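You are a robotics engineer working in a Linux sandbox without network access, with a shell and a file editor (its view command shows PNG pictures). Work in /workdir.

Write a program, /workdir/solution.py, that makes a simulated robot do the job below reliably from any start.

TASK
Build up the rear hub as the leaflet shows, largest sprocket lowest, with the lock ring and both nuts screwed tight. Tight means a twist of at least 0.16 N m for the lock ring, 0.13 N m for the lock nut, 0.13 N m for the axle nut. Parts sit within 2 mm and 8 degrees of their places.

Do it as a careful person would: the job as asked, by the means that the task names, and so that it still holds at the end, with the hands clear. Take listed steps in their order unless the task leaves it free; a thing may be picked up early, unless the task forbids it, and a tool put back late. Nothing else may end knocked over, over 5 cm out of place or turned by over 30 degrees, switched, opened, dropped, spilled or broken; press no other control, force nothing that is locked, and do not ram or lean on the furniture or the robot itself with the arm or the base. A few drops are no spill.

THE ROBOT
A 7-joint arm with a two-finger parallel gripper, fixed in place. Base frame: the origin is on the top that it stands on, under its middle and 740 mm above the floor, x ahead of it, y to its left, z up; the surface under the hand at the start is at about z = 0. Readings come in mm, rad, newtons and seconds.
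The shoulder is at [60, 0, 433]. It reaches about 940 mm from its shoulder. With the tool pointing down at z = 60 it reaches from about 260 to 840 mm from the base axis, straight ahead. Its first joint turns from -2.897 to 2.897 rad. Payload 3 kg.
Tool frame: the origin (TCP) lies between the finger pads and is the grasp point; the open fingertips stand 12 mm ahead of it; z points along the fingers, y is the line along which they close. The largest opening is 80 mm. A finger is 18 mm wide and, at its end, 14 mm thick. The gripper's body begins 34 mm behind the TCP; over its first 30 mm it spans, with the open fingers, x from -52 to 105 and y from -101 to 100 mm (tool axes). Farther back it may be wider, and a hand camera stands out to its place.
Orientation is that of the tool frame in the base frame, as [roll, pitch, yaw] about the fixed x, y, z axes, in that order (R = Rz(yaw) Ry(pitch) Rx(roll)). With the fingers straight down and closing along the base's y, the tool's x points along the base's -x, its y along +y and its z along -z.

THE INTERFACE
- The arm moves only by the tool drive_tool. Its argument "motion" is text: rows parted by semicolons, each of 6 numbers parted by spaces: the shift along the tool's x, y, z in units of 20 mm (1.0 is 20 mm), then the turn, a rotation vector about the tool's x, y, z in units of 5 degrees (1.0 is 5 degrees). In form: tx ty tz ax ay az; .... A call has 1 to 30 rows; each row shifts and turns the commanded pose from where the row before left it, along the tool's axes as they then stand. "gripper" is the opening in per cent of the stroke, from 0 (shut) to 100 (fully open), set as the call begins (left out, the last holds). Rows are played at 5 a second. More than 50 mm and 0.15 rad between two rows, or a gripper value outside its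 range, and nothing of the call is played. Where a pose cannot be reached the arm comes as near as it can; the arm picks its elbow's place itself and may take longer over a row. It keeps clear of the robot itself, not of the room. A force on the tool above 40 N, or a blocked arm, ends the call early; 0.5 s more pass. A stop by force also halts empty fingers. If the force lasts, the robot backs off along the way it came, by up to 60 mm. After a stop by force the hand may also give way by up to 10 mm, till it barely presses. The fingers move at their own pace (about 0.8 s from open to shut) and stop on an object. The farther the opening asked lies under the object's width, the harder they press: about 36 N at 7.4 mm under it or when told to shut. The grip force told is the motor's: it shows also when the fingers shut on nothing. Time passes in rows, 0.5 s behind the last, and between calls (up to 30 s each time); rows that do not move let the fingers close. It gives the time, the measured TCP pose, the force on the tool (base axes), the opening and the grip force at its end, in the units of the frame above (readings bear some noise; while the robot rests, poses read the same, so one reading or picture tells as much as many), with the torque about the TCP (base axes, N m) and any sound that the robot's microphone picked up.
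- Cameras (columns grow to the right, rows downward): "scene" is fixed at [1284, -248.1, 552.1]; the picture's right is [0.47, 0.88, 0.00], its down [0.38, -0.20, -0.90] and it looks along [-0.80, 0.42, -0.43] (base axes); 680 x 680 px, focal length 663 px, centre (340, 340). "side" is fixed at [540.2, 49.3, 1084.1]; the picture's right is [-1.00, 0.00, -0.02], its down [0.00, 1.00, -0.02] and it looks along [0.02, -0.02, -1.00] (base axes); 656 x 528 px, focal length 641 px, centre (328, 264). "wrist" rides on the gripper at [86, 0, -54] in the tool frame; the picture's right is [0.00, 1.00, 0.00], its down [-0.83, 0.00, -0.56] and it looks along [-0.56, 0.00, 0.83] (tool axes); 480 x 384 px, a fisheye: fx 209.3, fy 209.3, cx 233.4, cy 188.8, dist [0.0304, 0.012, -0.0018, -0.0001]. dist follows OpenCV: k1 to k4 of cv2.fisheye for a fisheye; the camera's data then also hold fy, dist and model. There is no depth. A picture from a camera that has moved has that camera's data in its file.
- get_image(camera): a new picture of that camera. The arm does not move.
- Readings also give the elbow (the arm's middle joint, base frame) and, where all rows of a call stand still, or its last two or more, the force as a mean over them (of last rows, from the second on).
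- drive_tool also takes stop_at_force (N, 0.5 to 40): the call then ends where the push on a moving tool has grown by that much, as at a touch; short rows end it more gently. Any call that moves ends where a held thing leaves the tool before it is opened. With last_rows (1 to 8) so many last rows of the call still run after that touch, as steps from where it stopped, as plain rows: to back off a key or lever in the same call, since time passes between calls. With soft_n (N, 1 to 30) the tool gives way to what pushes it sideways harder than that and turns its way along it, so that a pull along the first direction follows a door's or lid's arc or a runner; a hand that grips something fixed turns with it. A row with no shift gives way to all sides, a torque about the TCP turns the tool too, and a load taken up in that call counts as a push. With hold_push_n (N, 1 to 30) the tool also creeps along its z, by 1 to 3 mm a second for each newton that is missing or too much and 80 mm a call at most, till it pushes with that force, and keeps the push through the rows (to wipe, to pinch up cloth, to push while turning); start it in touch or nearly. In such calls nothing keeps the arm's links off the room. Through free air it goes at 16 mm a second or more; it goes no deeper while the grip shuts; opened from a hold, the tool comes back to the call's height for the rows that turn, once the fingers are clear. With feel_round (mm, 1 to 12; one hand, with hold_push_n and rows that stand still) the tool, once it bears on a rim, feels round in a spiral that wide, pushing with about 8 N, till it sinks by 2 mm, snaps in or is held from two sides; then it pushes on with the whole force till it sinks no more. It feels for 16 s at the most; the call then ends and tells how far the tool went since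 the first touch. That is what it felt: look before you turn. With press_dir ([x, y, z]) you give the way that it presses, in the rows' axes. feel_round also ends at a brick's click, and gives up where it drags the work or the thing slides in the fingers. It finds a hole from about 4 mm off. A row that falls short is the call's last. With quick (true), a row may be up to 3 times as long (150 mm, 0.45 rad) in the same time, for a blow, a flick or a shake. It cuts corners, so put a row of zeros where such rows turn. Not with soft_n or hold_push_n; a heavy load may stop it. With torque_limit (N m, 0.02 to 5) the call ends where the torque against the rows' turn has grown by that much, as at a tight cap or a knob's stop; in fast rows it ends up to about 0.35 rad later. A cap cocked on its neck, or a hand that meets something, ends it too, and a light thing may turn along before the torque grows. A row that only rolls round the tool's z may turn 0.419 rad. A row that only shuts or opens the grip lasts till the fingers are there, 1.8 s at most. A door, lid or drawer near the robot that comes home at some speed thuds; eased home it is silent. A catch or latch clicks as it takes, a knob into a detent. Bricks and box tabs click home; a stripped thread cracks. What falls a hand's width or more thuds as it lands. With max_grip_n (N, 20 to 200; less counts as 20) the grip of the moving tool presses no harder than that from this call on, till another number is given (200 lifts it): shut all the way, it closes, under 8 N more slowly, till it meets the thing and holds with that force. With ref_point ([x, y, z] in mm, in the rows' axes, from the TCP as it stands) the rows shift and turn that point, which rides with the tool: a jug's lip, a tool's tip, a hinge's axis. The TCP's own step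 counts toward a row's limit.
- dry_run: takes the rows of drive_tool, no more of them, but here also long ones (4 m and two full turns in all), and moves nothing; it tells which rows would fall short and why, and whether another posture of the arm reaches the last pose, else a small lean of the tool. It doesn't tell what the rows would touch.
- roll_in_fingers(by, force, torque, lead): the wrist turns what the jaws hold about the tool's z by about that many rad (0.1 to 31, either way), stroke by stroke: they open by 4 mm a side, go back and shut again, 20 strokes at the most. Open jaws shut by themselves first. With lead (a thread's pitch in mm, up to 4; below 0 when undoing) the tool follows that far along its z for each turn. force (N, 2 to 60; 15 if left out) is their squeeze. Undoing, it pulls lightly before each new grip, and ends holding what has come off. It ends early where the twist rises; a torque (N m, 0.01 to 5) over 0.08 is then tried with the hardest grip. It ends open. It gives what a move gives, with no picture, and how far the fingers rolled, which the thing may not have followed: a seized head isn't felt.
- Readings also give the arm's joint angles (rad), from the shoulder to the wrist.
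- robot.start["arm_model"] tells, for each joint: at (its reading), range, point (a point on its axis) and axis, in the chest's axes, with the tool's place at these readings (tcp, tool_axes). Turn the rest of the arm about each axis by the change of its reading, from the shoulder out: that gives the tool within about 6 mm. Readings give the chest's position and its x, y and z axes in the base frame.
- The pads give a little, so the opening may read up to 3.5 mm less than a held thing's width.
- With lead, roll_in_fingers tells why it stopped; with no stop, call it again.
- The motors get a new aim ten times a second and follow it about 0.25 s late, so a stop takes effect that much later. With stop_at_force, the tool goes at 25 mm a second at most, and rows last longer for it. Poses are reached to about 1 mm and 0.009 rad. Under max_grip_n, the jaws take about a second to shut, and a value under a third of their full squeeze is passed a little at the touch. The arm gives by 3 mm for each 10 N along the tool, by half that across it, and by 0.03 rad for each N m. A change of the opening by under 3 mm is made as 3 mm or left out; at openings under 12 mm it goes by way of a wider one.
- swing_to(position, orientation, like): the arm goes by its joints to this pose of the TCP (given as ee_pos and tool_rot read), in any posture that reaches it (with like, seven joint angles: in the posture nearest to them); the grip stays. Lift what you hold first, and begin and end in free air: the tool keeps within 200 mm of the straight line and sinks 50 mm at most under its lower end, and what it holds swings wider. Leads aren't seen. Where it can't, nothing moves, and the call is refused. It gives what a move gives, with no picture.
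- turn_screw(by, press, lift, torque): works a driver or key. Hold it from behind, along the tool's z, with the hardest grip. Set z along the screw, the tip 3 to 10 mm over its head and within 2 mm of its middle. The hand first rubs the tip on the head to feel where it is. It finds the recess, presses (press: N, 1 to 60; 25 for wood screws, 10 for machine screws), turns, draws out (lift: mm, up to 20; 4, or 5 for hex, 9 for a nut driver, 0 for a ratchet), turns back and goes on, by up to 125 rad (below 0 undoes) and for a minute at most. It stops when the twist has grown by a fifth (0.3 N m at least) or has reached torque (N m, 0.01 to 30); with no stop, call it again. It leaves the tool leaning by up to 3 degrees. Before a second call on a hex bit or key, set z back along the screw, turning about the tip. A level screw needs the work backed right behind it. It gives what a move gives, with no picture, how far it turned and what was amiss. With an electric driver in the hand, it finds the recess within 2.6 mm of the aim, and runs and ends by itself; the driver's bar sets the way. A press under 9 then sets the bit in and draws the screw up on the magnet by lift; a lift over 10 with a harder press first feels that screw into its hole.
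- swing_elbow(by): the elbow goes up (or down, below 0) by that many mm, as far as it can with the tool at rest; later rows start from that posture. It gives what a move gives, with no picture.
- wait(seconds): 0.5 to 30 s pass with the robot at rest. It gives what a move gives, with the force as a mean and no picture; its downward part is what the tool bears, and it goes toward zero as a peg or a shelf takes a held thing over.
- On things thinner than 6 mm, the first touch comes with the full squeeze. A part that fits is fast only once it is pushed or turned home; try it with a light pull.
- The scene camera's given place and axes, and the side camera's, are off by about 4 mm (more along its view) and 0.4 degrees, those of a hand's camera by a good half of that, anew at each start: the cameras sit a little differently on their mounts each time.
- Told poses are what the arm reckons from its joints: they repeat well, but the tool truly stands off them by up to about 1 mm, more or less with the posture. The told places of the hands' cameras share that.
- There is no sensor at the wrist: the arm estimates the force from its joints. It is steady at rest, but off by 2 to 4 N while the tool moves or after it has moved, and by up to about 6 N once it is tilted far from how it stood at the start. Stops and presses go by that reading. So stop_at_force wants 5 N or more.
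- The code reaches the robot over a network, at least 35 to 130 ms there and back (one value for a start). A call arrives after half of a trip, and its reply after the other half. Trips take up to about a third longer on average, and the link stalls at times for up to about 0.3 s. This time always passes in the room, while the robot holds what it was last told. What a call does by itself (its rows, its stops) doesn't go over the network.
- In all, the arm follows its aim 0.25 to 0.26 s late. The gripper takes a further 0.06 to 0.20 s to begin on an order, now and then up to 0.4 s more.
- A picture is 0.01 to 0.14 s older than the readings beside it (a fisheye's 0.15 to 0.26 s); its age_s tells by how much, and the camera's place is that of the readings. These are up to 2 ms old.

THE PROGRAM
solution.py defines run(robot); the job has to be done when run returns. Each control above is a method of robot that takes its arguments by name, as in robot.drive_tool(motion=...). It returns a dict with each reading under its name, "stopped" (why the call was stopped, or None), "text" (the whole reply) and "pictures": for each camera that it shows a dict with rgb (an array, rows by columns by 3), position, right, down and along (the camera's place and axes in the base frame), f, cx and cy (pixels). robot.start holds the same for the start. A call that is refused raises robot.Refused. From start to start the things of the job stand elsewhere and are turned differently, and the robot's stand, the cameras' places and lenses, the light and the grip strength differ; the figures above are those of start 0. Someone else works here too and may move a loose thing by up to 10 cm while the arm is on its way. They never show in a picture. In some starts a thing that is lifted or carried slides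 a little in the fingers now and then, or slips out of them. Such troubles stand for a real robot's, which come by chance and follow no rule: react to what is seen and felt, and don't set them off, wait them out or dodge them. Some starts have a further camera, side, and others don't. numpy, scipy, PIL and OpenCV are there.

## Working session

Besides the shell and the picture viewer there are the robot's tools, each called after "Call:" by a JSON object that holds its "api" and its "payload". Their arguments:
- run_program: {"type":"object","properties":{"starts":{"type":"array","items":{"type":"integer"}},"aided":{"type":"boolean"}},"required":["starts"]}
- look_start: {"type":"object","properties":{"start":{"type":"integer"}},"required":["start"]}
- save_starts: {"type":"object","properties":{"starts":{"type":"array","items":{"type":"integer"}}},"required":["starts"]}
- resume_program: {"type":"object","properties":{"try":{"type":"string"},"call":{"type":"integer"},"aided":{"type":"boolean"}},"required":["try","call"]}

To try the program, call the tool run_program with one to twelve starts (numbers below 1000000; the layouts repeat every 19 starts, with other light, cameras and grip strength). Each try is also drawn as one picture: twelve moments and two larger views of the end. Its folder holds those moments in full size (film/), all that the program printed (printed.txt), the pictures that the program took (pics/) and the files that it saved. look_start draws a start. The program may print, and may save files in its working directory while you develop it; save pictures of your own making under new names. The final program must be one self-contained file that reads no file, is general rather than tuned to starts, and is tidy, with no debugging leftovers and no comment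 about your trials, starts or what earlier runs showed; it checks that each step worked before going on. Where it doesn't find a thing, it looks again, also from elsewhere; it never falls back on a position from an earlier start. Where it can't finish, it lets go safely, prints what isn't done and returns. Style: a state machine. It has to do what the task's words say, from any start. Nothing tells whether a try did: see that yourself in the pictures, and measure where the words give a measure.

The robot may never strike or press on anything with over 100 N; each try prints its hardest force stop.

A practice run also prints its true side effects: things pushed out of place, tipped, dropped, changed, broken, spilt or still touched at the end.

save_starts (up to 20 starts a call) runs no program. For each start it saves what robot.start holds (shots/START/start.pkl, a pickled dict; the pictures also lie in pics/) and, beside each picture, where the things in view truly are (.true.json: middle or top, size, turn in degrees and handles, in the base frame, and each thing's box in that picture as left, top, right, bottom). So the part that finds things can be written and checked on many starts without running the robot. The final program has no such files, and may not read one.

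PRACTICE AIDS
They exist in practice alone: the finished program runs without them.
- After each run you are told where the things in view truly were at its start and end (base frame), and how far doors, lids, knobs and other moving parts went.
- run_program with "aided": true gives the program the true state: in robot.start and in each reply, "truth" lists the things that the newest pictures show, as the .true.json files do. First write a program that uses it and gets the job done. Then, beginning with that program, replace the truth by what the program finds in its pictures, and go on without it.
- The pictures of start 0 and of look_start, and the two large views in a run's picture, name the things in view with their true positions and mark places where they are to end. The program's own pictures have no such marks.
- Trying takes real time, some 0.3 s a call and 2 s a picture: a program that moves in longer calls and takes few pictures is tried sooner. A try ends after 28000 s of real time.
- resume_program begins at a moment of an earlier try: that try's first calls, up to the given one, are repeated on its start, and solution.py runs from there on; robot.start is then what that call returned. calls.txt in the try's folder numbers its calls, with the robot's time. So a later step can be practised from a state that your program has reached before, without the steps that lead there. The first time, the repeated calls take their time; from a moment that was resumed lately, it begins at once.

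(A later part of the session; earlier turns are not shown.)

```bash
cd /workdir; cat src/30_arm.py src/40_motion.py
```

```text
# ---------------------------------------------------------------- the arm's model

LINKS = [(0, 0, 0), (0, 0, -1), (0, 316, 1), (82.5, 0, 1), (-82.5, 384, -1), (0, 0, 1), (88, 0, 1)]
JOINT_SIGN = np.array([1, 1, 1, -1, 1, -1, 1.0])
JOINT_ZERO = np.array([0, 0, 0, 0, 0, np.pi, np.pi / 4])
FLANGE_TO_TOOL = pose((0, 0, 207), turn(EZ, 135))
LINK_BALLS = {
    2: [(0, 0, -200, 62), (0, 0, -130, 62), (0, 0, -60, 62), (82, 60, 0, 60), (82, 20, 0, 60)],
    3: [(0, 0, 20, 60), (0, 0, 60, 60), (-82, 95, 0, 60), (-82, 55, 0, 60)],
    4: [(0, 35, 0, 55), (0, 60, 0, 55), (0, 84, 0, 54), (0, 0, -230, 58), (0, 35, -190, 54),
        (0, 70, -145, 42), (0, 85, -105, 40), (0, 92, -60, 42)],
    5: [(0, 0, 9, 55), (45, 10, 0, 52), (88, 38, 0, 50), (88, 0, 0, 50), (88, -22, 0, 50)],
}


def hand_balls(opening):
    """Balls (x, y, z, radius) in the tool frame that fill the hand at this opening."""
    balls = [(0, y, -55, 21) for y in np.linspace(-80, 80, 15)]
    balls += [(0, y, -82, 29) for y in np.linspace(-72, 72, 9)]
    balls += [(x, y, -39, 5) for x in (-15, 0, 15) for y in np.linspace(-95, 95, 23)]
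    balls += [(x, y, z, 8) for x in (-44, -32) for y in (-10, 0, 10) for z in (-55, -65, -75)]
    balls += [(92, 0, -64, 25), (66, 0, -78, 11), (48, 0, -85, 11), (0, 0, -130, 47), (0, 65, -115, 22)]
    balls += [(x, y, -135, 25) for x in (-15, 15) for y in (-45, -68)]
    finger = [(x, y, z, 2) for x in (-7, -3.5, 0, 3.5, 7) for y in (2, 7, 12) for z in (10, 5.5, 1, -3)]
    finger += [(x, y, z, 5) for x in (-5, 5) for y, z in ((10, -7), (15, -14), (20, -21), (20, -29))]
    balls += [(x, side * (y + opening / 2), z, r) for side in (-1, 1) for x, y, z, r in finger]
    return np.array(balls, float)


class Kinematics:
    """Forward and inverse kinematics for batches of postures."""

    def __init__(self, start):
        self.shoulder = np.array(start['arm_model']['point'][0], float) + start['chest position']
        self.low, self.high = np.array(start['arm_model']['range'], float).T

    def frames(self, Q):
        Q = np.atleast_2d(Q) * JOINT_SIGN + JOINT_ZERO
        T, out = pose(self.shoulder), []
        for (a, d, twist), q in zip(LINKS, Q.T):
            c, s, flat = np.cos(q), np.sin(q), float(twist == 0)
            A = np.zeros((len(Q), 4, 4))
            A[:, 0, 0], A[:, 0, 1], A[:, 0, 3] = c, -s, a
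            A[:, 1, 0], A[:, 1, 1], A[:, 1, 2], A[:, 1, 3] = s * flat, c * flat, -twist, -d * twist
            A[:, 2, 0], A[:, 2, 1], A[:, 2, 2], A[:, 2, 3] = s * twist, c * twist, flat, d * flat
            A[:, 3, 3] = 1
            T = T @ A
            out.append(T)
        return np.stack(out + [T @ FLANGE_TO_TOOL], 1)

    def tool(self, q):
        return self.frames(q)[0, -1]

    def stretch(self, T):
        """How far the wrist has to be from the shoulder at the least, as a share of the arm's length."""
        x, y, z = apply(inverse(T), self.shoulder)
        return np.hypot(np.hypot(x, y) - 88, z + 207) / 719

    def _error_and_jacobian(self, Q, T):
        F = self.frames(Q)
        tip = F[:, 7]
        spin = rotvec(T[..., :3, :3] @ tip[:, :3, :3].transpose(0, 2, 1))
        error = np.hstack([(T[..., :3, 3] - tip[:, :3, 3]) / 400, spin])
        z = F[:, :7, :3, 2] * JOINT_SIGN[:, None]
        arm = (tip[:, None, :3, 3] - F[:, :7, :3, 3]) / 400
        return error, np.concatenate([np.cross(z, arm), z], 2).transpose(0, 2, 1)

    def solve(self, Q, T, rounds, damping=1e-5):
        """Least joint motion from Q to the tool pose T, and which postures got there."""
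        for _ in range(rounds):
            error, J = self._error_and_jacobian(Q, T)
            JT = J.transpose(0, 2, 1)
            step = (JT @ np.linalg.solve(J @ JT + damping * np.eye(6), error[..., None]))[..., 0]
            step *= np.minimum(1, 0.5 / np.maximum(np.abs(step).max(1, keepdims=True), 1e-9))
            Q = np.clip(Q + step, self.low, self.high)
        return Q, np.abs(self._error_and_jacobian(Q, T)[0]).max(1) < 3e-3

    def postures(self, T, near=None, count=48):
        """Many elbow-up postures that reach T."""
        to = T[:3, 3] - 207 * T[:3, 2] - self.shoulder
        Q = RNG.uniform([-1, -0.5, -1.4, 1.3, -2.4, 0, self.low[6]], [1, 1, 1.4, 2.8, 2.4, 1.8, self.high[6]], (count, 7))
        Q[:, 0] = np.clip(np.arctan2(to[1], to[0]) + 0.5 * Q[:, 0] - 0.6 * Q[:, 2], self.low[0], self.high[0])
        if near is not None:
            Q[:6] = near + RNG.normal(0, 0.2, (6, 7)) * (np.arange(6) > 0)[:, None]
        Q, ok = self.solve(Q, T, 22, 2e-3)
        return Q[ok & (np.abs(Q[:, 2]) < 1.9)]

    def follow(self, Q, poses):
        """The postures that the arm takes up along straight lines through the poses."""
        path, ok = [Q], np.ones(len(Q), bool)
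        for A, B in zip(poses, poses[1:]):
            far, angle = gap(A, B)
            count = int(max(far / 25, angle / 0.15)) + 1
            for i in range(count):
                Q, there = self.solve(Q, between(A, B, (i + 1) / count), 2)
                ok &= there & (np.abs(Q - path[-1]).max(1) < 0.45)
                path.append(Q)
        return np.stack(path, 1), ok

    def slack(self, Q):
        """The least distance (rad) of any joint from its limits."""
        return np.minimum(Q - self.low, self.high - Q).min(-1)

    def dexterity(self, Q):
        """The Jacobian's least singular value: small where the arm is stretched out."""
        return np.linalg.svd(self._error_and_jacobian(Q, np.eye(4))[1], compute_uv=False)[:, -1]


class Room:
    """What the robot may not touch: named lists of solids in the base frame."""

    def __init__(self, kin):
        self.kin = kin
        self.things = {
            'table': [box((-3000, -3000, -1000), (3000, 3000, 0))],
            'stand': [box((-203, -142, -2), (153, 222, 102))],
            'column': [tube(80, 100, 500).placed(pose(kin.shoulder * (1, 1, 0)))],
        }

    def solids(self, skip=()):
        return [solid for name, solids in self.things.items() if name not in skip for solid in solids]

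    def distance(self, points, skip=()):
        """Signed distance of each point from the nearest solid; beyond 120 mm it is not exact."""
        flat = points.reshape(-1, 3).astype(np.float32)
        best = np.full(len(flat), 1e3, np.float32)
        low, high = flat.min(0), flat.max(0)
        for solid in self.solids(skip):
            centre = solid.T[:3, 3]
            if np.linalg.norm(centre - np.clip(centre, low, high)) < np.linalg.norm(solid.half) + 120:
                np.minimum(best, solid.distance(flat), out=best)
        return best.reshape(points.shape[:-1])

    def hand_clearance(self, T, balls, skip=()):
        """Clearance of balls that ride on the tool, for each of the tool poses T."""
        T = np.asarray(T).reshape(-1, 4, 4)
        points = balls[:, :3] @ T[:, :3, :3].transpose(0, 2, 1) + T[:, None, :3, 3]
        return (self.distance(points, skip) - balls[:, 3]).min(1)

    def escape(self, T, balls):
        """The nearest pose in the open from which a straight line leads to T."""
        here = self.hand_clearance(T, balls)[0]
        best, best_merit = T, min(here, 26)
        ways = [EZ, -T[:3, 2], EZ - T[:3, 2]] + [heading(a) + 0.6 * EZ for a in range(0, 360, 45)]
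        steps = np.arange(6, 130, 8)
        for way in unit(ways) if here < 24 else ():
            clear = self.hand_clearance([shifted(T, way * step) for step in steps], balls)
            merit = np.where(np.cumprod(clear > min(here - 0.5, 8)), np.minimum(clear, 28) - 0.04 * steps, -np.inf)
            if merit.max() > best_merit:
                best, best_merit = shifted(T, way * steps[merit.argmax()]), merit.max()
        return best

    def arm_clearance(self, Q):
        """Clearance of the arm's links from the room, and of the hand's camera from the forearm."""
        F = self.kin.frames(Q)
        best = np.full(len(F), 1e3)
        for link, balls in LINK_BALLS.items():
            balls = np.array(balls, float)
            points = balls[:, :3] @ F[:, link, :3, :3].transpose(0, 2, 1) + F[:, link, None, :3, 3]
            skip = ('column',) if link < 4 else ()
            best = np.minimum(best, (self.distance(points, skip) - balls[:, 3]).min(1))
            if link == 4:
                for x, y in ((92, 0), (0, 80), (0, -80)):
                    corner = F[:, 7, :3, :] @ (x, y, -70, 1)
                    apart = np.linalg.norm(points - corner[:, None], axis=2) - balls[:, 3] - 25
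                    best = np.minimum(best, apart.min(1) + 10)
        return best

    def best_posture(self, poses, near=None, count=48):
        """(merit, postures along the way) of the best start for straight moves through the poses."""
        Q = self.kin.postures(poses[0], near, count)
        if not len(Q):
            return -np.inf, None
        paths, ok = self.kin.follow(Q, poses)
        paths = paths[ok]
        if not len(paths):
            return -np.inf, None
        flat = paths.reshape(-1, 7)
        clear = self.arm_clearance(flat).reshape(paths.shape[:2]).min(1)
        slack = self.kin.slack(paths).min(1)
        nimble = self.kin.dexterity(flat).reshape(paths.shape[:2]).min(1)
        merit = np.minimum(clear, 35) / 35 + np.minimum(slack, 0.35) / 0.35 + np.minimum(nimble, 0.2) / 0.2
        merit -= 0.1 * np.abs(paths[:, 0, 2]) + np.clip(np.abs(paths[:, :, 4]).max(1) - 1.7, 0, 1)
        if near is not None:
            merit -= 0.06 * np.abs(paths[:, 0] - near).sum(1)
        merit[(clear < 8) | (slack < 0.05) | (nimble < 0.03)] = -np.inf
        best = int(np.argmax(merit))
        return merit[best], paths[best]

    def _leg_is_free(self, a, b, balls, margins):
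        count = int(np.abs(b - a).max() / 0.05) + 2
        Q = np.linspace(a, b, count)
        clear = np.minimum(self.arm_clearance(Q), self.hand_clearance(self.kin.frames(Q)[:, 7], balls))
        need = np.minimum(25, np.minimum(*[m + 60 * np.abs(Q - q).max(1) for q, m in margins]))
        return bool((clear > need).all())

    def _levelled(self, way):
        """The same way in short legs, with the tool's x axis kept level."""
        out = [way[0]]
        for a, b in zip(way, way[1:]):
            for q in np.linspace(a, b, int(np.abs(b - a).max() / 0.8) + 2)[1:]:
                T = self.kin.tool(q)
                x = unit(T[:3, 0] * (1, 1, 0))
                R = rotmat(np.cross(T[:3, 0], x)) @ T[:3, :3]
                out.append(self.kin.solve(q[None], pose(T[:3, 3], R), 8, 1e-3)[0][0])
        return out[:-1] + [way[-1]]

    def _stays_level(self, way):
        Q = np.concatenate([np.linspace(a, b, 5) for a, b in zip(way, way[1:])])
        slope = np.abs(self.kin.frames(Q)[:, 7, 2, 0])
        return slope.max() < max(0.15, slope[0], slope[-1]) + 0.05

    def route(self, a, b, balls, level=False):
        """Postures from a to b between which straight joint moves are free."""
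        margins = [(q, min(self.arm_clearance(q)[0], self.hand_clearance(self.kin.tool(q), balls)[0]) - 3) for q in (a, b)]

        def raised(q, by):
            return self.kin.solve(q[None], shifted(self.kin.tool(q), by * EZ), 8, 1e-2)[0][0]

        def detours():
            yield []
            for by in (80, 160, 260):
                up_a, up_middle, up_b = (raised(q, by) for q in (a, (a + b) / 2, b))
                yield from ([up_middle], [up_a], [up_b], [up_a, up_b], [up_a, raised(up_middle, by / 2), up_b])
            for _ in range(120):
                yield [np.clip(raised(q, RNG.uniform(40, 250)) + RNG.normal(0, 0.3, 7), self.kin.low + 0.05, self.kin.high - 0.05)
                       for q in (a, b)]

        for via in detours():
            way = [a] + via + [b]
            if level and not self._stays_level(way):
                way = self._levelled(way)
                if not self._stays_level(way):
                    continue
            if all(self._leg_is_free(p, q, balls, margins) for p, q in zip(way, way[1:])):
                return way[1:]
        raise Trouble('no free way for the arm')


# ---------------------------------------------------------------- motion

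class Arm:
    """Moves the hand, keeping track of its commanded pose (aim) and its measured one (T)."""

    def __init__(self, robot):
        self.robot = robot
        self.kin = Kinematics(robot.start)
        self.room = Room(self.kin)
        self._note(robot.start)
        self.aim = self.T
        self.load, self.level = np.zeros((0, 4)), False
        self.mount = inverse(self.T) @ camera_pose(robot.start['pictures']['wrist'])

    def _note(self, reply):
        self.reply = reply
        self.T = pose(reply['ee_pos'], Rotation.from_euler('xyz', reply['tool_rot']).as_matrix())
        self.q = np.array(reply['joint angles'], float)
        self.opening = float(reply['opening'])
        return reply

    def balls(self, opening=None):
        return np.vstack([hand_balls(self.opening if opening is None else opening), self.load])

    def look(self, camera='wrist'):
        self.seen = self.robot.get_image(camera=camera)
        picture = Picture(self.seen['pictures'][camera])
        if camera == 'wrist':
            picture.tool, picture.T = self.T, self.T @ self.mount
        picture.opening = self.opening
        return picture

    def drive(self, *poses, step=45.0, rest=0, opening=None, **options):
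        """Go along straight lines through the poses; tells whether the way was cut short."""
        way = [self.aim]
        for T in poses:
            start = way[-1]
            far, angle = gap(start, T)
            rolls = far < 1e-3 and np.linalg.norm(start[:3, 2] - T[:3, 2]) < 1e-5
            count = int(max(far / step, angle / (0.41 if rolls else 0.14))) + 1
            way += [between(start, T, (i + 1) / count) for i in range(count)]
        way += [way[-1]] * rest
        if opening is not None:
            options['gripper'] = float(np.clip(opening / 0.8, 0, 100))
        for first in range(0, len(way) - 1, 30):
            part = way[first:first + 31]
            steps = [inverse(a) @ b for a, b in zip(part, part[1:])]
            rows = [np.r_[D[:3, 3] / 20, np.degrees(rotvec(D[:3, :3])) / 5] for D in steps]
            reply = self._note(self.robot.drive_tool(
                motion='; '.join(' '.join('%.5f' % v for v in row) for row in rows), **options))
            self.aim = part[-1]
            if reply['stopped']:
                self._resume_from(part, reply['stopped'])
                return True
        return False

    def _resume_from(self, way, why):
        if 'measured one' in why:
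            self.aim = self.T
            return
        fine = [between(a, b, s) for a, b in zip(way, way[1:]) for s in np.linspace(0, 1, 21)]
        self.aim = min(fine, key=lambda T: np.dot(gap(T, self.T), (1, 100)))

    def move(self, *poses, **options):
        """Drive through free air."""
        if self.drive(*poses, **options):
            raise Trouble('the arm was stopped: ' + self.reply['stopped'])

    def approach(self, *poses):
        """Drive through free air; where there is little room, slowly and ready to stop at a touch."""
        if len(poses) > 1:
            self.move(*poses[:-1])
        way = [between(self.aim, poses[-1], share) for share in (0.5, 1)]
        tight = self.room.hand_clearance(way, hand_balls(self.opening)).min() < 7
        self.move(poses[-1], rest=1, **({'stop_at_force': 15} if tight else {}))

    def settle(self, T, within=0.25, run_up=5 * EZ):
        """Ease down to T, and again with the error taken out: the joints' friction repeats itself."""
        aim = T
        for _ in range(4):
            if self.drive(*[shifted(aim, share * run_up) for share in (1, 0.55, 0.25, 0.08, 0)], rest=1):
                if 'force' not in self.reply['stopped']:
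                    raise Trouble('the arm was stopped: ' + self.reply['stopped'])
                return self.move(shifted(T, 1.5 * unit(run_up)), rest=1)
            note('settle', self.T[:3, 3] - T[:3, 3], np.degrees(gap(self.T, T)[1]))
            if np.linalg.norm(np.cross(self.T[:3, 3] - T[:3, 3], unit(run_up))) < within:
                break
            aim = T @ inverse(self.T) @ aim

    def push(self, by, force=6, step=1.5):
        """Go straight down by this much, or until something holds the tool up."""
        stopped = self.drive(shifted(self.aim, -by * EZ), step=step, stop_at_force=force)
        if stopped and 'left the tool' in self.reply['stopped']:
            raise Trouble('the part has left the fingers')
        return stopped

    def rise(self, by, least=0):
        """Go straight up, gently at first, as far as there is room for the hand: the spoke guard overhangs the bench."""
        heights = np.linspace(0, max(by, 0), 25)
        clear = self.room.hand_clearance([shifted(self.aim, height * EZ) for height in heights], hand_balls(self.opening))
        by = max(least, heights[np.cumprod(clear > min(clear[0] - 0.3, 2)).astype(bool)][-1])
        self.move(*[shifted(self.aim, share * by * EZ) for share in (0.1, 0.3, 1)], step=30)

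    def grip(self, opening, rest=2):
        self.drive(rest=rest, opening=opening)

    def feel(self, radius):
        """Let the tool feel round for a hole under what it holds, and push that in."""
        down = self.T[:3, :3].T @ -EZ
        self._note(self.robot.drive_tool(motion='0 0 0 0 0 0; 0 0 0 0 0 0', hold_push_n=6, feel_round=radius, press_dir=down.tolist()))
        self.aim = self.T

    def roll(self, by, force, torque):
        """Turn what lies between the jaws down a thread; tells how far, and why that ended."""
        reply = self._note(self.robot.roll_in_fingers(by=by, force=force, torque=torque, lead=THREAD_PITCH))
        self.aim = self.T
        return abs(float(reply['fingers rolled'])), reply['stopped'] or ''

    def _straight_is_free(self, poses):
        way = [self.aim] + list(poses)
        path, ok = self.kin.follow(self.q[None], way)
        path = path[0]
        if not ok[0] or self.kin.slack(path[1:]).min() < 0.15 or self.kin.dexterity(path[1:]).min() < 0.08:
            return False
        if self.room.arm_clearance(path[1:]).min() < 15 or abs(path[-1, 2]) > 1.5:
            return False
        count = int(np.dot(gap(*way[:2]), (1 / 8, 20))) + 2
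        leg = np.array([between(*way[:2], s) for s in np.linspace(0, 1, count)])
        if self.level and np.abs(leg[:, 2, 0]).max() > max(0.15, *np.abs(leg[[0, -1], 2, 0])) + 0.05:
            return False
        clear = self.room.hand_clearance(leg, self.balls())
        ramp = 2.0 * np.arange(count)
        return bool((clear > np.minimum(20, np.minimum(clear[0] - 1 + ramp, clear[-1] - 1 + ramp[::-1]))).all())

    def _swing(self, q, T, stride):
        route = self.room.route(self.q, q, self.balls(), self.level)
        start = self.q
        for goal in route:
            count = int(np.abs(goal - start).max() / stride) + 1
            for i in range(count):
                like = start + (goal - start) * (i + 1) / count
                P = T if goal is q and i == count - 1 else self.kin.tool(like)
                reply = self._note(self.robot.swing_to(
                    position=P[:3, 3].tolist(), orientation=Rotation.from_matrix(P[:3, :3]).as_euler('xyz').tolist(),
                    like=like.tolist()))
                self.aim = self.T if reply['stopped'] else P
                if reply['stopped']:
                    raise Trouble('the arm was stopped: ' + reply['stopped'])
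            start = goal

    def go(self, poses):
        """Get to the first pose in a posture from which the others can be reached in straight lines."""
        if self._straight_is_free(poses):
            return self.approach(poses[0])
        balls = self.balls()
        out = self.room.escape(self.aim, balls)
        if out is not self.aim and self.kin.follow(self.q[None], [self.aim, out])[1][0]:
            self.move(out)
        way = [self.room.escape(poses[0], balls)] + list(poses)
        if self._straight_is_free(way):
            return self.approach(*way[:2])
        for attempt in range(5):
            lead = way if attempt < 3 else way[1:]
            _, path = self.room.best_posture(lead, self.q)
            if path is None:
                continue
            try:
                self._swing(path[0], lead[0], (1.2, 1.2, 0.5, 2.5, 0.8)[attempt])
            except self.robot.Refused:
                self.drive(shifted(self.aim, np.clip(350 - self.aim[2, 3], 0, 50) * EZ))
                continue
            return self.approach(poses[0])
        raise Trouble('the arm finds no way to its goal')

    def choose(self, options, enough=2.6):
        """Of (cost, poses, anything) the one that suits the arm best."""
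        best, best_merit = None, -np.inf
        for option in sorted(options, key=lambda option: option[0]):
            if 3.0 - option[0] < best_merit:
                break
            merit = self.room.best_posture(option[1], self.q, 24)[0] - option[0]
            if merit > best_merit:
                best, best_merit = option, merit
            if merit + option[0] > enough:
                break
        if best is None:
            raise Trouble('out of reach')
        return best

    def view(self, target, eyes):
        """Take a wrist picture of the target from the first of the eye points that suits."""
        options, balls = [], self.balls()
        for rank, eye in enumerate(eyes):
            for roll, pitch in itertools.product(range(0, 360, 30), (0, 15, 30)):
                camera = pose(eye, axes(target - eye, EX) @ turn(EZ, roll) @ turn(EX, -pitch))
                T = camera @ inverse(self.mount)
                lean = angle_between(T[:3, 2], -EZ)
                if self.room.hand_clearance(T, balls)[0] > 12:
                    options.append((0.3 * rank + 0.3 * gap(T, self.aim)[1] + lean / 200, [T]))
        self.go(self.choose(options, 2.3)[1])
        return self.look()
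```

```bash
cd /workdir; cat dev/log.py; cat dev/flow.py; cat dev/e.py; cat dev/ed.py; cat dev/t64.py; cat src/27_find.py
```

```text
# ================================================================ dev layer
import time,pickle,os,traceback
np.set_printoptions(precision=2, suppress=True, linewidth=220)
_log=open('log.txt','w') if os.getcwd()!='/workdir' else None
_J={'n':0,'job':None,'fits':0}
def _fmt(t):
    if isinstance(t,Fit): return 'x%s err%s score %.2f sup %.0f'%(t.x,t.error,t.score,t.support)
    if isinstance(t,(float,np.floating)): return '%.2f'%t
    return str(t)
def note(*things):
    j=_J['job']; extra=''
    for t in things:
        if isinstance(t,Fit) and t.sights:
            _J['fits']+=1; extra=' #%d'%_J['fits']
            pickle.dump([(getattr(s.picture,'n',None),s.samples(t.x,1200)[1:3]) for s in t.sights],open('fit_%04d.pkl'%_J['fits'],'wb'))
    print('%6.1f c%d'%(j.arm.reply['t'],_J.get('calls',0)),*[_fmt(t) for t in things],extra,file=_log,flush=True)
_look=Arm.look
def _logged_look(self,camera='wrist'):
    p=_look(self,camera); _J['n']+=1; p.n=_J['n']; j=_J['job']
    d=dict(p.__dict__); d.update(truth=self.seen.get('truth'),q=self.q,hub=j.hub,board=j.board,held=j.held,part=j.part and j.part.name,stack=[(x.name,getattr(x,'phase',0)) for x in j.stack],poses={x.name:x.pose for x in j.parts})
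    pickle.dump(d,open('snap_%d.pkl'%p.n,'wb'))
    msg=''
    if j.part is not None and j.hub is not None and self.seen.get('truth'):
        guess=(self.T@j.held) if j.held is not None else j.part.pose
        key='spacer' if j.part.kind=='spacer' else j.part.name.split()[-1]
        c=[t for t in self.seen['truth'] if t['name'].endswith(key) and abs(t['size'][0]-2*j.part.radius)<3]
        if c and guess is None: guess=j.hub@pose((0,0,j.part.seat))
        if c:
            t=min(c,key=lambda t:np.linalg.norm(t['centre']-guess[:3,3]))
            msg='TRUE-guess %s z %d yaw %.0f (guess %.1f) tilt %d'%(t['centre']-guess[:3,3],t['centre'][2],t['yaw'],bearing(guess[:3,0]),t['tilt'])
    if camera=='wrist':
        C=camera_pose(self.seen['pictures'][camera]); b=C[:3,3]-apply(self.T,(85.62,0,-54.45)); b0=_J.setdefault('b0',b)
        msg+=' db %s'%(b-b0)
    note('  pic',p.n,camera,msg); return p
Arm.look=_logged_look
class _Counting:
    def __init__(s,r): s._r=r; s.start=r.start; s.Refused=r.Refused
    def __getattr__(s,n):
        f=getattr(s._r,n)
        def g(**k):
            try: d=f(**k)
            except s._r.Refused as e:
                note('REFUSED',n,str(e)[:400],'q',_J['job'].arm.q,'like',np.array(k.get('like',0))); raise
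            _J['calls']=_J.get('calls',0)+1
            if n!='get_image':
                snd=[l for l in d['text'].split('\n') if 'sound' in l or 'hear' in l or 'microphone' in l]
                if d['stopped'] or snd or n in ('roll_in_fingers',): note('   ',n,(d['stopped'] or '')[:150],snd,d['text'].split('\n')[0][:300] if n=='roll_in_fingers' else '')
            return d
        return g
def _wrap(name):
    f=getattr(Job,name)
    def g(self,*a,**k):
        if j_limit(self): raise RuntimeError('limit')
        note('==',name,self.part.name if self.part else '','real %.0f cpu %.0f'%(time.time()-_J['t0'],time.process_time()))
        pickle.dump(_state(self),open('state_%04d.pkl'%_J.get('calls',0),'wb'))
        return f(self,*a,**k)
    g.__name__=name; setattr(Job,name,g)
def _state(j):
    a=j.arm
    return dict(leaflet=j.leaflet,width=j.width,setbacks=j.setbacks,last=j.last,misfits=j.misfits,board=j.board,hub=j.hub,held=j.held,part=j.part and j.part.name,stack=[p.name for p in j.stack],parts={p.name:(p.pose,getattr(p,'phase',0)) for p in j.parts},mount=a.mount,q=a.q,aim=a.aim,load=a.load,level=a.level)
for _n in STATES_TO_LOG: _wrap(_n)
_finish=Job.finish
def _dev_finish(j):
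    note('== finish',j.part.name if j.part else '','real %.0f'%(time.time()-_J['t0'])); _finish(j)
    try:
        if j.hub is not None:
            if len(j.stack)<len(j.parts): j.arm.view(apply(j.board,(-100,-60,0)),apply(j.board,[(-100,-100,380)]))
            else: top=apply(j.hub,(0,0,165)); j.arm.view(top,[top+150*heading(a)+60*EZ for a in (180,120,240,90,270)])
    except Exception: pass
    j.arm.look('scene')
Job.finish=_dev_finish
def _go_on(j,state,until=None):
    "run the machine from this state; until(j) ends it"
    nxt=Job.next_part
    if until: Job.next_part=lambda s: None if until(s) else nxt(s)
    j.survey=state; j.run()
def run(robot):
    _J['t0']=time.time(); j=Job(_Counting(robot)); _J['job']=j
    try: j.run()
    except Exception:
        note(traceback.format_exc()); print(traceback.format_exc().split('\n')[-2])
        try: j.arm.look(); j.arm.look('scene')
        except Exception: pass
    print('stack',len(j.stack),'real %.0f'%(time.time()-_J['t0']))
def _restore(j,path):
    s=pickle.load(open(path,'rb')); by={p.name:p for p in j.parts}; a=j.arm
    if s['board'] is not None: j.set_board(s['board'])
    j.__dict__.update({k:s[k] for k in ('leaflet','width','setbacks','last','misfits') if k in s})
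    j.hub=s['hub']; j.held=s['held']; j.part=by.get(s['part']); j.stack=[by[n] for n in s['stack']]
    for n,(T,ph) in s['parts'].items(): by[n].pose=T; by[n].phase=ph
    a.mount=s['mount']; a.aim=s['aim']; a.load=s['load']; a.level=s['level']
    j.furnish()
def _experiment(f,path=None):
    def run(robot):
        _J['t0']=time.time()
        if path and 'arm_model' not in robot.start:
            st=pickle.load(open('/workdir/shots/%s/start.pkl'%(int(path.split('start')[1].split('/')[0])%19),'rb'))
            s=dict(st); s.update({k:v for k,v in robot.start.items() if k!='pictures'})
        else: s=robot.start
        c=_Counting(robot); c.start=s
        if 'wrist' not in s.get('pictures',{}): s['pictures']=pickle.load(open('/workdir/shots/0/start.pkl','rb'))['pictures']
        j=Job(c); _J['job']=j
        if path: _restore(j,path)
        try: f(j)
        except Exception:
            note(traceback.format_exc()); print(traceback.format_exc().split('\n')[-2])
    return run
def j_limit(j): return j.arm.reply['t']>_J.get('tmax',3600)
import re,sys,glob
short={'search_disc':'sd','take_fallen':'TF','stand_in_slot':'SLOT','stand_up':'UP','thread_plate':'tp','thread_ring':'tr','pinch_plate':'pp','take_cog':'tc','take_spacer':'ts','press_down':'pd','search':'s','scan':'scan','take_upright':'tu','take_slanted':'TS','screw_down':'sc','press_down_axle':'pda','slide_on':'on'}
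for f in sorted(g for a in sys.argv[1:] for g in glob.glob('/workdir/runs/%s*/log.txt'%a)):
    print('#',f.split('/')[3]); part=None; row=[]; ev=False
    def flush():
        if ev: print('  %s:'%part[:9],re.sub(r'(\bs )+','s ',' '.join(row)))
    for l in open(f):
        m=re.match(r' *\S+ c(\d+) == (\w+) (.*) real',l)
        if m:
            if m.group(3)!=part: flush(); part,row,ev=m.group(3),[],False
            if m.group(2) in short: row.append(short[m.group(2)])
        elif 'TROUBLE' in l:
            t=l.split('TROUBLE ')[1].strip(); c=l.split()[1]; ev=True
            row.append('DROP' if 'purpose' in t else '[%s %s]'%(c,'SLIP' if 'left the' in t else t.replace('the '+part,'').strip()[:28]))
        elif 'disc at' in l:
            m=re.search(r'disc at (\S+) \[(.*)\] tilt (\S+)',l); t=float(m.group(3)); row.append('(%s z%.0f t%.0f)'%(m.group(1),float(m.group(2).split()[2]),min(t,180-t)))
        elif ' touch ' in l: row.append('touch' if 'True' in l else '')
        elif 'Traceback' in l: row.append('CRASH'); ev=True
    flush()
exec(open('/workdir/dev/t31.py').read().split("\nif __name__")[0])
def sub(f,a,b):
    f='/workdir/'+f; s=open(f).read(); assert a in s,(f,a); open(f,'w').write(s.replace(a,b,1))
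def cut(f,a,b,new):
    f='/workdir/'+f; s=open(f).read(); i=s.index(a); k=s.index(b,i); open(f,'w').write(s[:i]+new+s[k:])
exec(open("/workdir/dev/e.py").read())
import time,glob
def held_guesses(T,held,count=30000):
    tips=Rotation.from_rotvec(np.radians(RNG.normal(0,1,(count,3))*(3,22,3)))
    centres=held[:3,3]+RNG.normal(0,1,(count,3))*(8,1.5,8)
    return apply(T,centres),tips.apply(held[:3,2])@T[:3,:3].T
cases=[('029_start103',79),('029_start103',81),('029_start103',83)]
for r in ('020_start68','020_start70','020_start71','020_start72','020_start75'):
    L=open(f'/workdir/runs/{r}/log.txt').read().split('\n'); n=None;k=0
    for l in L:
        m=re.search(r'pic (\d+) wrist',l)
        if m: n=int(m.group(1))
        if 'TROUBLE' in l and ('not in the hand' in l or 'out of reach' in l) and k<1: cases.append((r,n)); k+=1
ims=[]
for r,n in cases:
    p=snap(r,n); j=restore(r,p); j.held=p.held if p.held is not None else snap(r,n-1).held; j.part=part={x.name:x for x in j.parts}[p.part]; j.furnish()
    if j.held is None: continue
    t=min((t for t in p.truth if 'tooth' in t['name']),key=lambda t:np.linalg.norm(t['centre']-p.tool[:3,3]))
    t0=time.time()
    g=DiscFinder(part,[p],[picture_hand(p)]).search(*held_guesses(p.tool,j.held))
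    t1=time.time()
    st=[inverse(p.tool)@pose(T[:3,3],axes(T[:3,2],(p.tool@j.held)[:3,0])) for T in g]
    sc,f=j.best_fit([p],[turned(T,EZ,a) for T in st[:3] for a in part.spins],(1.5,1.5,1.5,3,3,3),search=1000)
    W=p.tool@f
    print(r,n,part.name,'coarse',np.array([np.linalg.norm(T[:3,3]-t['centre']) for T in g]),'fit',round(sc,2),W[:3,3]-t['centre'],round(angle_between(W[:3,2],EZ)),t['tilt'],'%.1f %.1f'%(t1-t0,time.time()-t1),'was',(p.tool@j.held)[:3,3]-t['centre'])
    ims.append(zoom(p,W[:3,3],100,1.5,apply(W,part.shape.sharp[:,0]),.7))
show(ims,4)


# ---------------------------------------------------------------- finding things

def nudge(x):
    """A small change of pose: shifts in mm, then turns in degrees, about x, y and z."""
    return pose(x[:3], rotmat(np.radians(x[3:6])))


def on_ground(T):
    """The poses near T, by shifts and a turn about the upright."""
    return lambda x: T @ pose(x[:3], turn(EZ, x[3]))


def tints(rgb):
    """How much redder than green, and how much greener than blue, each pixel is (-1 to 1)."""
    r, g, b = np.moveaxis(np.asarray(rgb, np.float32) + 6, -1, 0)
    return (r - g) / (r + g), (g - b) / (g + b)


def top_view(picture, points):
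    """The picture's colours at a grid of points, and where it shows them."""
    pixels = picture.project(points)
    shown = picture.holds(pixels) & ((points - picture.eye) @ picture.T[:3, 2] > 0)
    return picture.sample(picture.rgb, np.where(shown[..., None], pixels, 0)), shown


def disc_filter(image, radius, hole=0.0):
    span = np.arange(-int(radius) - 1, int(radius) + 2)
    r = np.hypot(*np.meshgrid(span, span))
    kernel = np.clip(radius - r + 0.5, 0, 1) * (np.clip(r - hole + 0.5, 0, 1) if hole else 1)
    return cv2.filter2D(image.astype(np.float32), -1, (kernel / kernel.sum()).astype(np.float32))


def find_board(picture, parts):
    """(score, pose) of the board, from the six red spacers and the hub's blue block."""
    cell = 3.0
    grid = np.stack(np.meshgrid(np.arange(-500, 1100, cell), np.arange(-1000, 1000, cell), [27.0]), -1)[:, :, 0]
    rgb, shown = top_view(picture, grid)
    rg, gb = tints(rgb)
    red = np.clip(rg - gb, -0.1, 0.35) * shown
    ring = disc_filter(red, 22 / cell, 16 / cell) - np.maximum(disc_filter(red, 11 / cell), disc_filter(red, 36 / cell, 29 / cell))
    ring = ndimage.maximum_filter(np.clip(ring / 0.15, 0, 1), 3)
    blue = disc_filter(np.clip((-rg - 2 * gb) / 0.15, 0, 1) * (gb < 0.02) * shown, 45 / cell)
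    spots = np.array([part.home[:3, 3] for part in parts if part.kind == 'spacer'])
    rows, columns = np.nonzero(blue > 0.1)
    best = (0.0, None)
    for yaw in np.arange(0, 360, 1.5) if len(rows) else ():
        steps = np.round(spots @ turn(EZ, yaw).T / cell).astype(int)
        score = 3 * blue[rows, columns] + sum(ring[(rows + dy) % len(ring), (columns + dx) % ring.shape[1]] for dx, dy, _ in steps)
        i = score.argmax()
        if score[i] > best[0]:
            best = (score[i], pose(grid[rows[i], columns[i]] * (1, 1, 0), turn(EZ, yaw)))
    return best


def spot_maps(picture, grid, radii):
    """For each look, how much the picture shows such a thing at each point of a millimetre grid."""
    rgb, shown = top_view(picture, grid)
    rgb = cv2.GaussianBlur(rgb, (0, 0), 0.8)
    around = cv2.medianBlur(rgb, 61)
    redder, greener = np.subtract(tints(rgb), tints(around))
    lighter = np.log((rgb.sum(2) + 20.0) / (around.sum(2) + 20.0))
    greyer = np.hypot(*tints(around)) - np.hypot(*tints(rgb))
    evidence = {
        'gold': np.maximum((greener - 0.04) / 0.12, (lighter - 0.2) / 0.25),
        'red': (redder - greener - 0.05) / 0.15,
        'black': -lighter / 0.7 - 0.15 + np.clip(greyer / 0.25, -0.5, 0.4),
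        'grey': np.maximum(lighter / 0.6, -lighter / 1.5) + greyer / 0.12 - 0.15}
    maps = {}
    for look, radius in radii.items():
        image = np.clip(evidence[look], 0, 1)
        maps[look] = disc_filter(image, radius, (0.8 if look == 'red' else 0.55) * radius) - 1.5 * disc_filter(image, 1.25 * radius + 9, 1.25 * radius + 3)
    return maps, np.clip(unit(picture.eye - grid)[..., 2] - 0.6, 0, 1) * shown


def find_spots(pictures, blockers, board, radii):
    """(score, look, point) of the small things that the pictures show on the bench, the clearest first."""
    flat = np.stack(np.meshgrid(np.arange(-440.0, 480), np.arange(TABLE_EDGE, 220.0), [0.0]), -1)[:, :, 0]
    grid = apply(board, flat + EZ * (ndimage.uniform_filter(ground(flat), 21) + 7)[..., None])
    views = [spot_maps(picture, grid, radii) for picture in pictures]
    spots = []
    for look, radius in radii.items():
        best = np.max([maps[look] * (weight > 0) for maps, weight in views], 0)
        peaks = (best == ndimage.maximum_filter(best, int(1.5 * radius))) & (best > 0.2)
        points = grid[peaks]
        scores = np.array([ndimage.maximum_filter(maps[look], 7)[peaks] for maps, _ in views])
        weights = np.array([weight[peaks] * ~hidden(points, picture.eye, solids, 1.0)
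                            for (_, weight), picture, solids in zip(views, pictures, blockers)])
        means = (scores * weights).sum(0) / (weights.sum(0) + 0.03)
        spots += [(score, look, point) for score, point in zip(means, points) if score > 0.15]
    return sorted(spots, key=lambda spot: -spot[0])


def side_shade(pictures, T):
    """How light a nut's flats look beside the ground round it."""
    shades = []
    for picture in pictures:
        side = apply(T, circle(8.4, 0, 48))
        facing = np.argsort(((side - T[:3, 3]) * (side - picture.eye)).sum(1))[:16]
        flats, around = (np.median(picture.sample(picture.rgb, picture.project(points)[None]).mean(2))
                         for points in (side[facing], T[:3, 3] + circle(22, -3, 48)))
        shades.append(flats / max(around, 1))
    return float(np.mean(shades))


class DiscFinder:
    """Looks for poses in which a disc's face is of one colour, and its bore and surroundings of another."""

    def __init__(self, part, pictures, blockers):
        self.part, self.pictures, self.images = part, pictures, []
        radii = (max(part.radius - 8, 19.2), 19.2, part.radius + 2.5, 13.5)
        self.points = np.vstack([circle(radius, 0, 14) @ turn(EZ, 13 * i).T for i, radius in enumerate(radii)])
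        for picture, solids in zip(pictures, blockers):
            rgb = cv2.GaussianBlur(picture.rgb, (0, 0), 0.7)
            redder, greener = tints(rgb)
            rows, columns = np.mgrid[:rgb.shape[0]:2, :rgb.shape[1]:2]
            pixels = np.c_[columns.ravel(), rows.ravel()]
            shown = picture.holds(pixels) & ~hidden(picture.at_height(pixels, 30), picture.eye, solids, 1.0)
            shown = cv2.resize(shown.reshape(rows.shape).astype(np.float32), rgb.shape[1::-1])
            self.images.append(np.dstack([np.log(rgb.sum(2) + 20.0) / 0.3, redder / 0.045, greener / 0.06, shown]).astype(np.float32))

    def rate(self, centres, normals):
        x = unit(np.cross(normals, (0.6, 0.8, 0.0)))
        points = centres[:, None] + self.points[:, :1] * x[:, None] + self.points[:, 1:2] * np.cross(normals, x)[:, None]
        total, weight = 0.0, 0.5
        for picture, image in zip(self.pictures, self.images):
            pixels = picture.project(points).astype(np.float32)
            samples = cv2.remap(image, pixels, None, cv2.INTER_LINEAR).reshape(len(points), 2, -1, 4)
            colours, shown = samples[..., :3], samples[..., 3]
            mean = (colours[:, 0] * shown[:, 0, :, None]).sum(1) / (shown[:, 0].sum(1)[:, None] + 1e-3)
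            unlike = 1 - np.exp(-0.5 * ((colours - mean[:, None, None]) ** 2).sum(3))
            face, around = ((unlike * shown).sum(2) / (shown.sum(2) + 1e-3)).T
            share = shown.mean(2).prod(1) * np.abs((unit(picture.eye - centres) * normals).sum(1))
            total, weight = total + share * (around - face), weight + share
        return total / weight

    def search(self, centres, normals, count=5):
        """The best poses that these many guesses lead to."""
        scores = np.concatenate([self.rate(centres[i:i + 10000], normals[i:i + 10000]) for i in range(0, len(centres), 10000)])
        for keep, size in ((600, 7), (400, 5), (250, 4), (150, 3), (100, 2), (60, 1.5), (60, 1), (60, 0.7)):
            best = np.argsort(-scores)[:keep]
            noise = RNG.normal(0, size, (2, keep, 6000 // keep, 3))
            noise[:, :, 0] = 0
            centres, normals = centres[best, None] + noise[0], unit(normals[best, None] + noise[1] / self.part.radius)
            scores = self.rate(centres.reshape(-1, 3), normals.reshape(-1, 3)).reshape(keep, -1)
            fittest = np.arange(keep), scores.argmax(1)
            centres, normals, scores = centres[fittest], normals[fittest], scores[fittest]
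        poses = []
        for i in np.argsort(-scores):
            if all(np.linalg.norm(centres[i] - T[:3, 3]) > 6 or abs(normals[i] @ T[:3, 2]) < 0.98 for T in poses):
                poses.append(pose(centres[i], axes(normals[i])))
        return poses[:count]


def fallen_guesses(part, board, near, count=60000):
    """Centres and normals of poses in which a disc may have come to rest: many near a point, some in its slot."""
    tilts = np.radians(RNG.uniform(0, 1, count) ** 1.7 * 90)[:, None]
    normals = heading(RNG.uniform(0, 360, count)) * np.sin(tilts) + EZ * np.cos(tilts)
    centres = apply(inverse(board), near) + RNG.normal(0, 1, (count, 3)) * RNG.choice([35, 80, 200], (count, 1))
    centres[:, 2] = ground(centres) + 1 + part.radius * np.sin(tilts[:, 0]) + 17 * RNG.uniform(0, 1, count) ** 2
    scatter = RNG.normal(0, 1, (2, count // 20, 3))
    centres[::20] = part.home[:3, 3] + scatter[0] * (15, 4, 4)
    normals[::20] = unit(part.home[:3, 2] + 0.08 * scatter[1])
    return apply(board, centres), normals @ board[:3, :3].T
```

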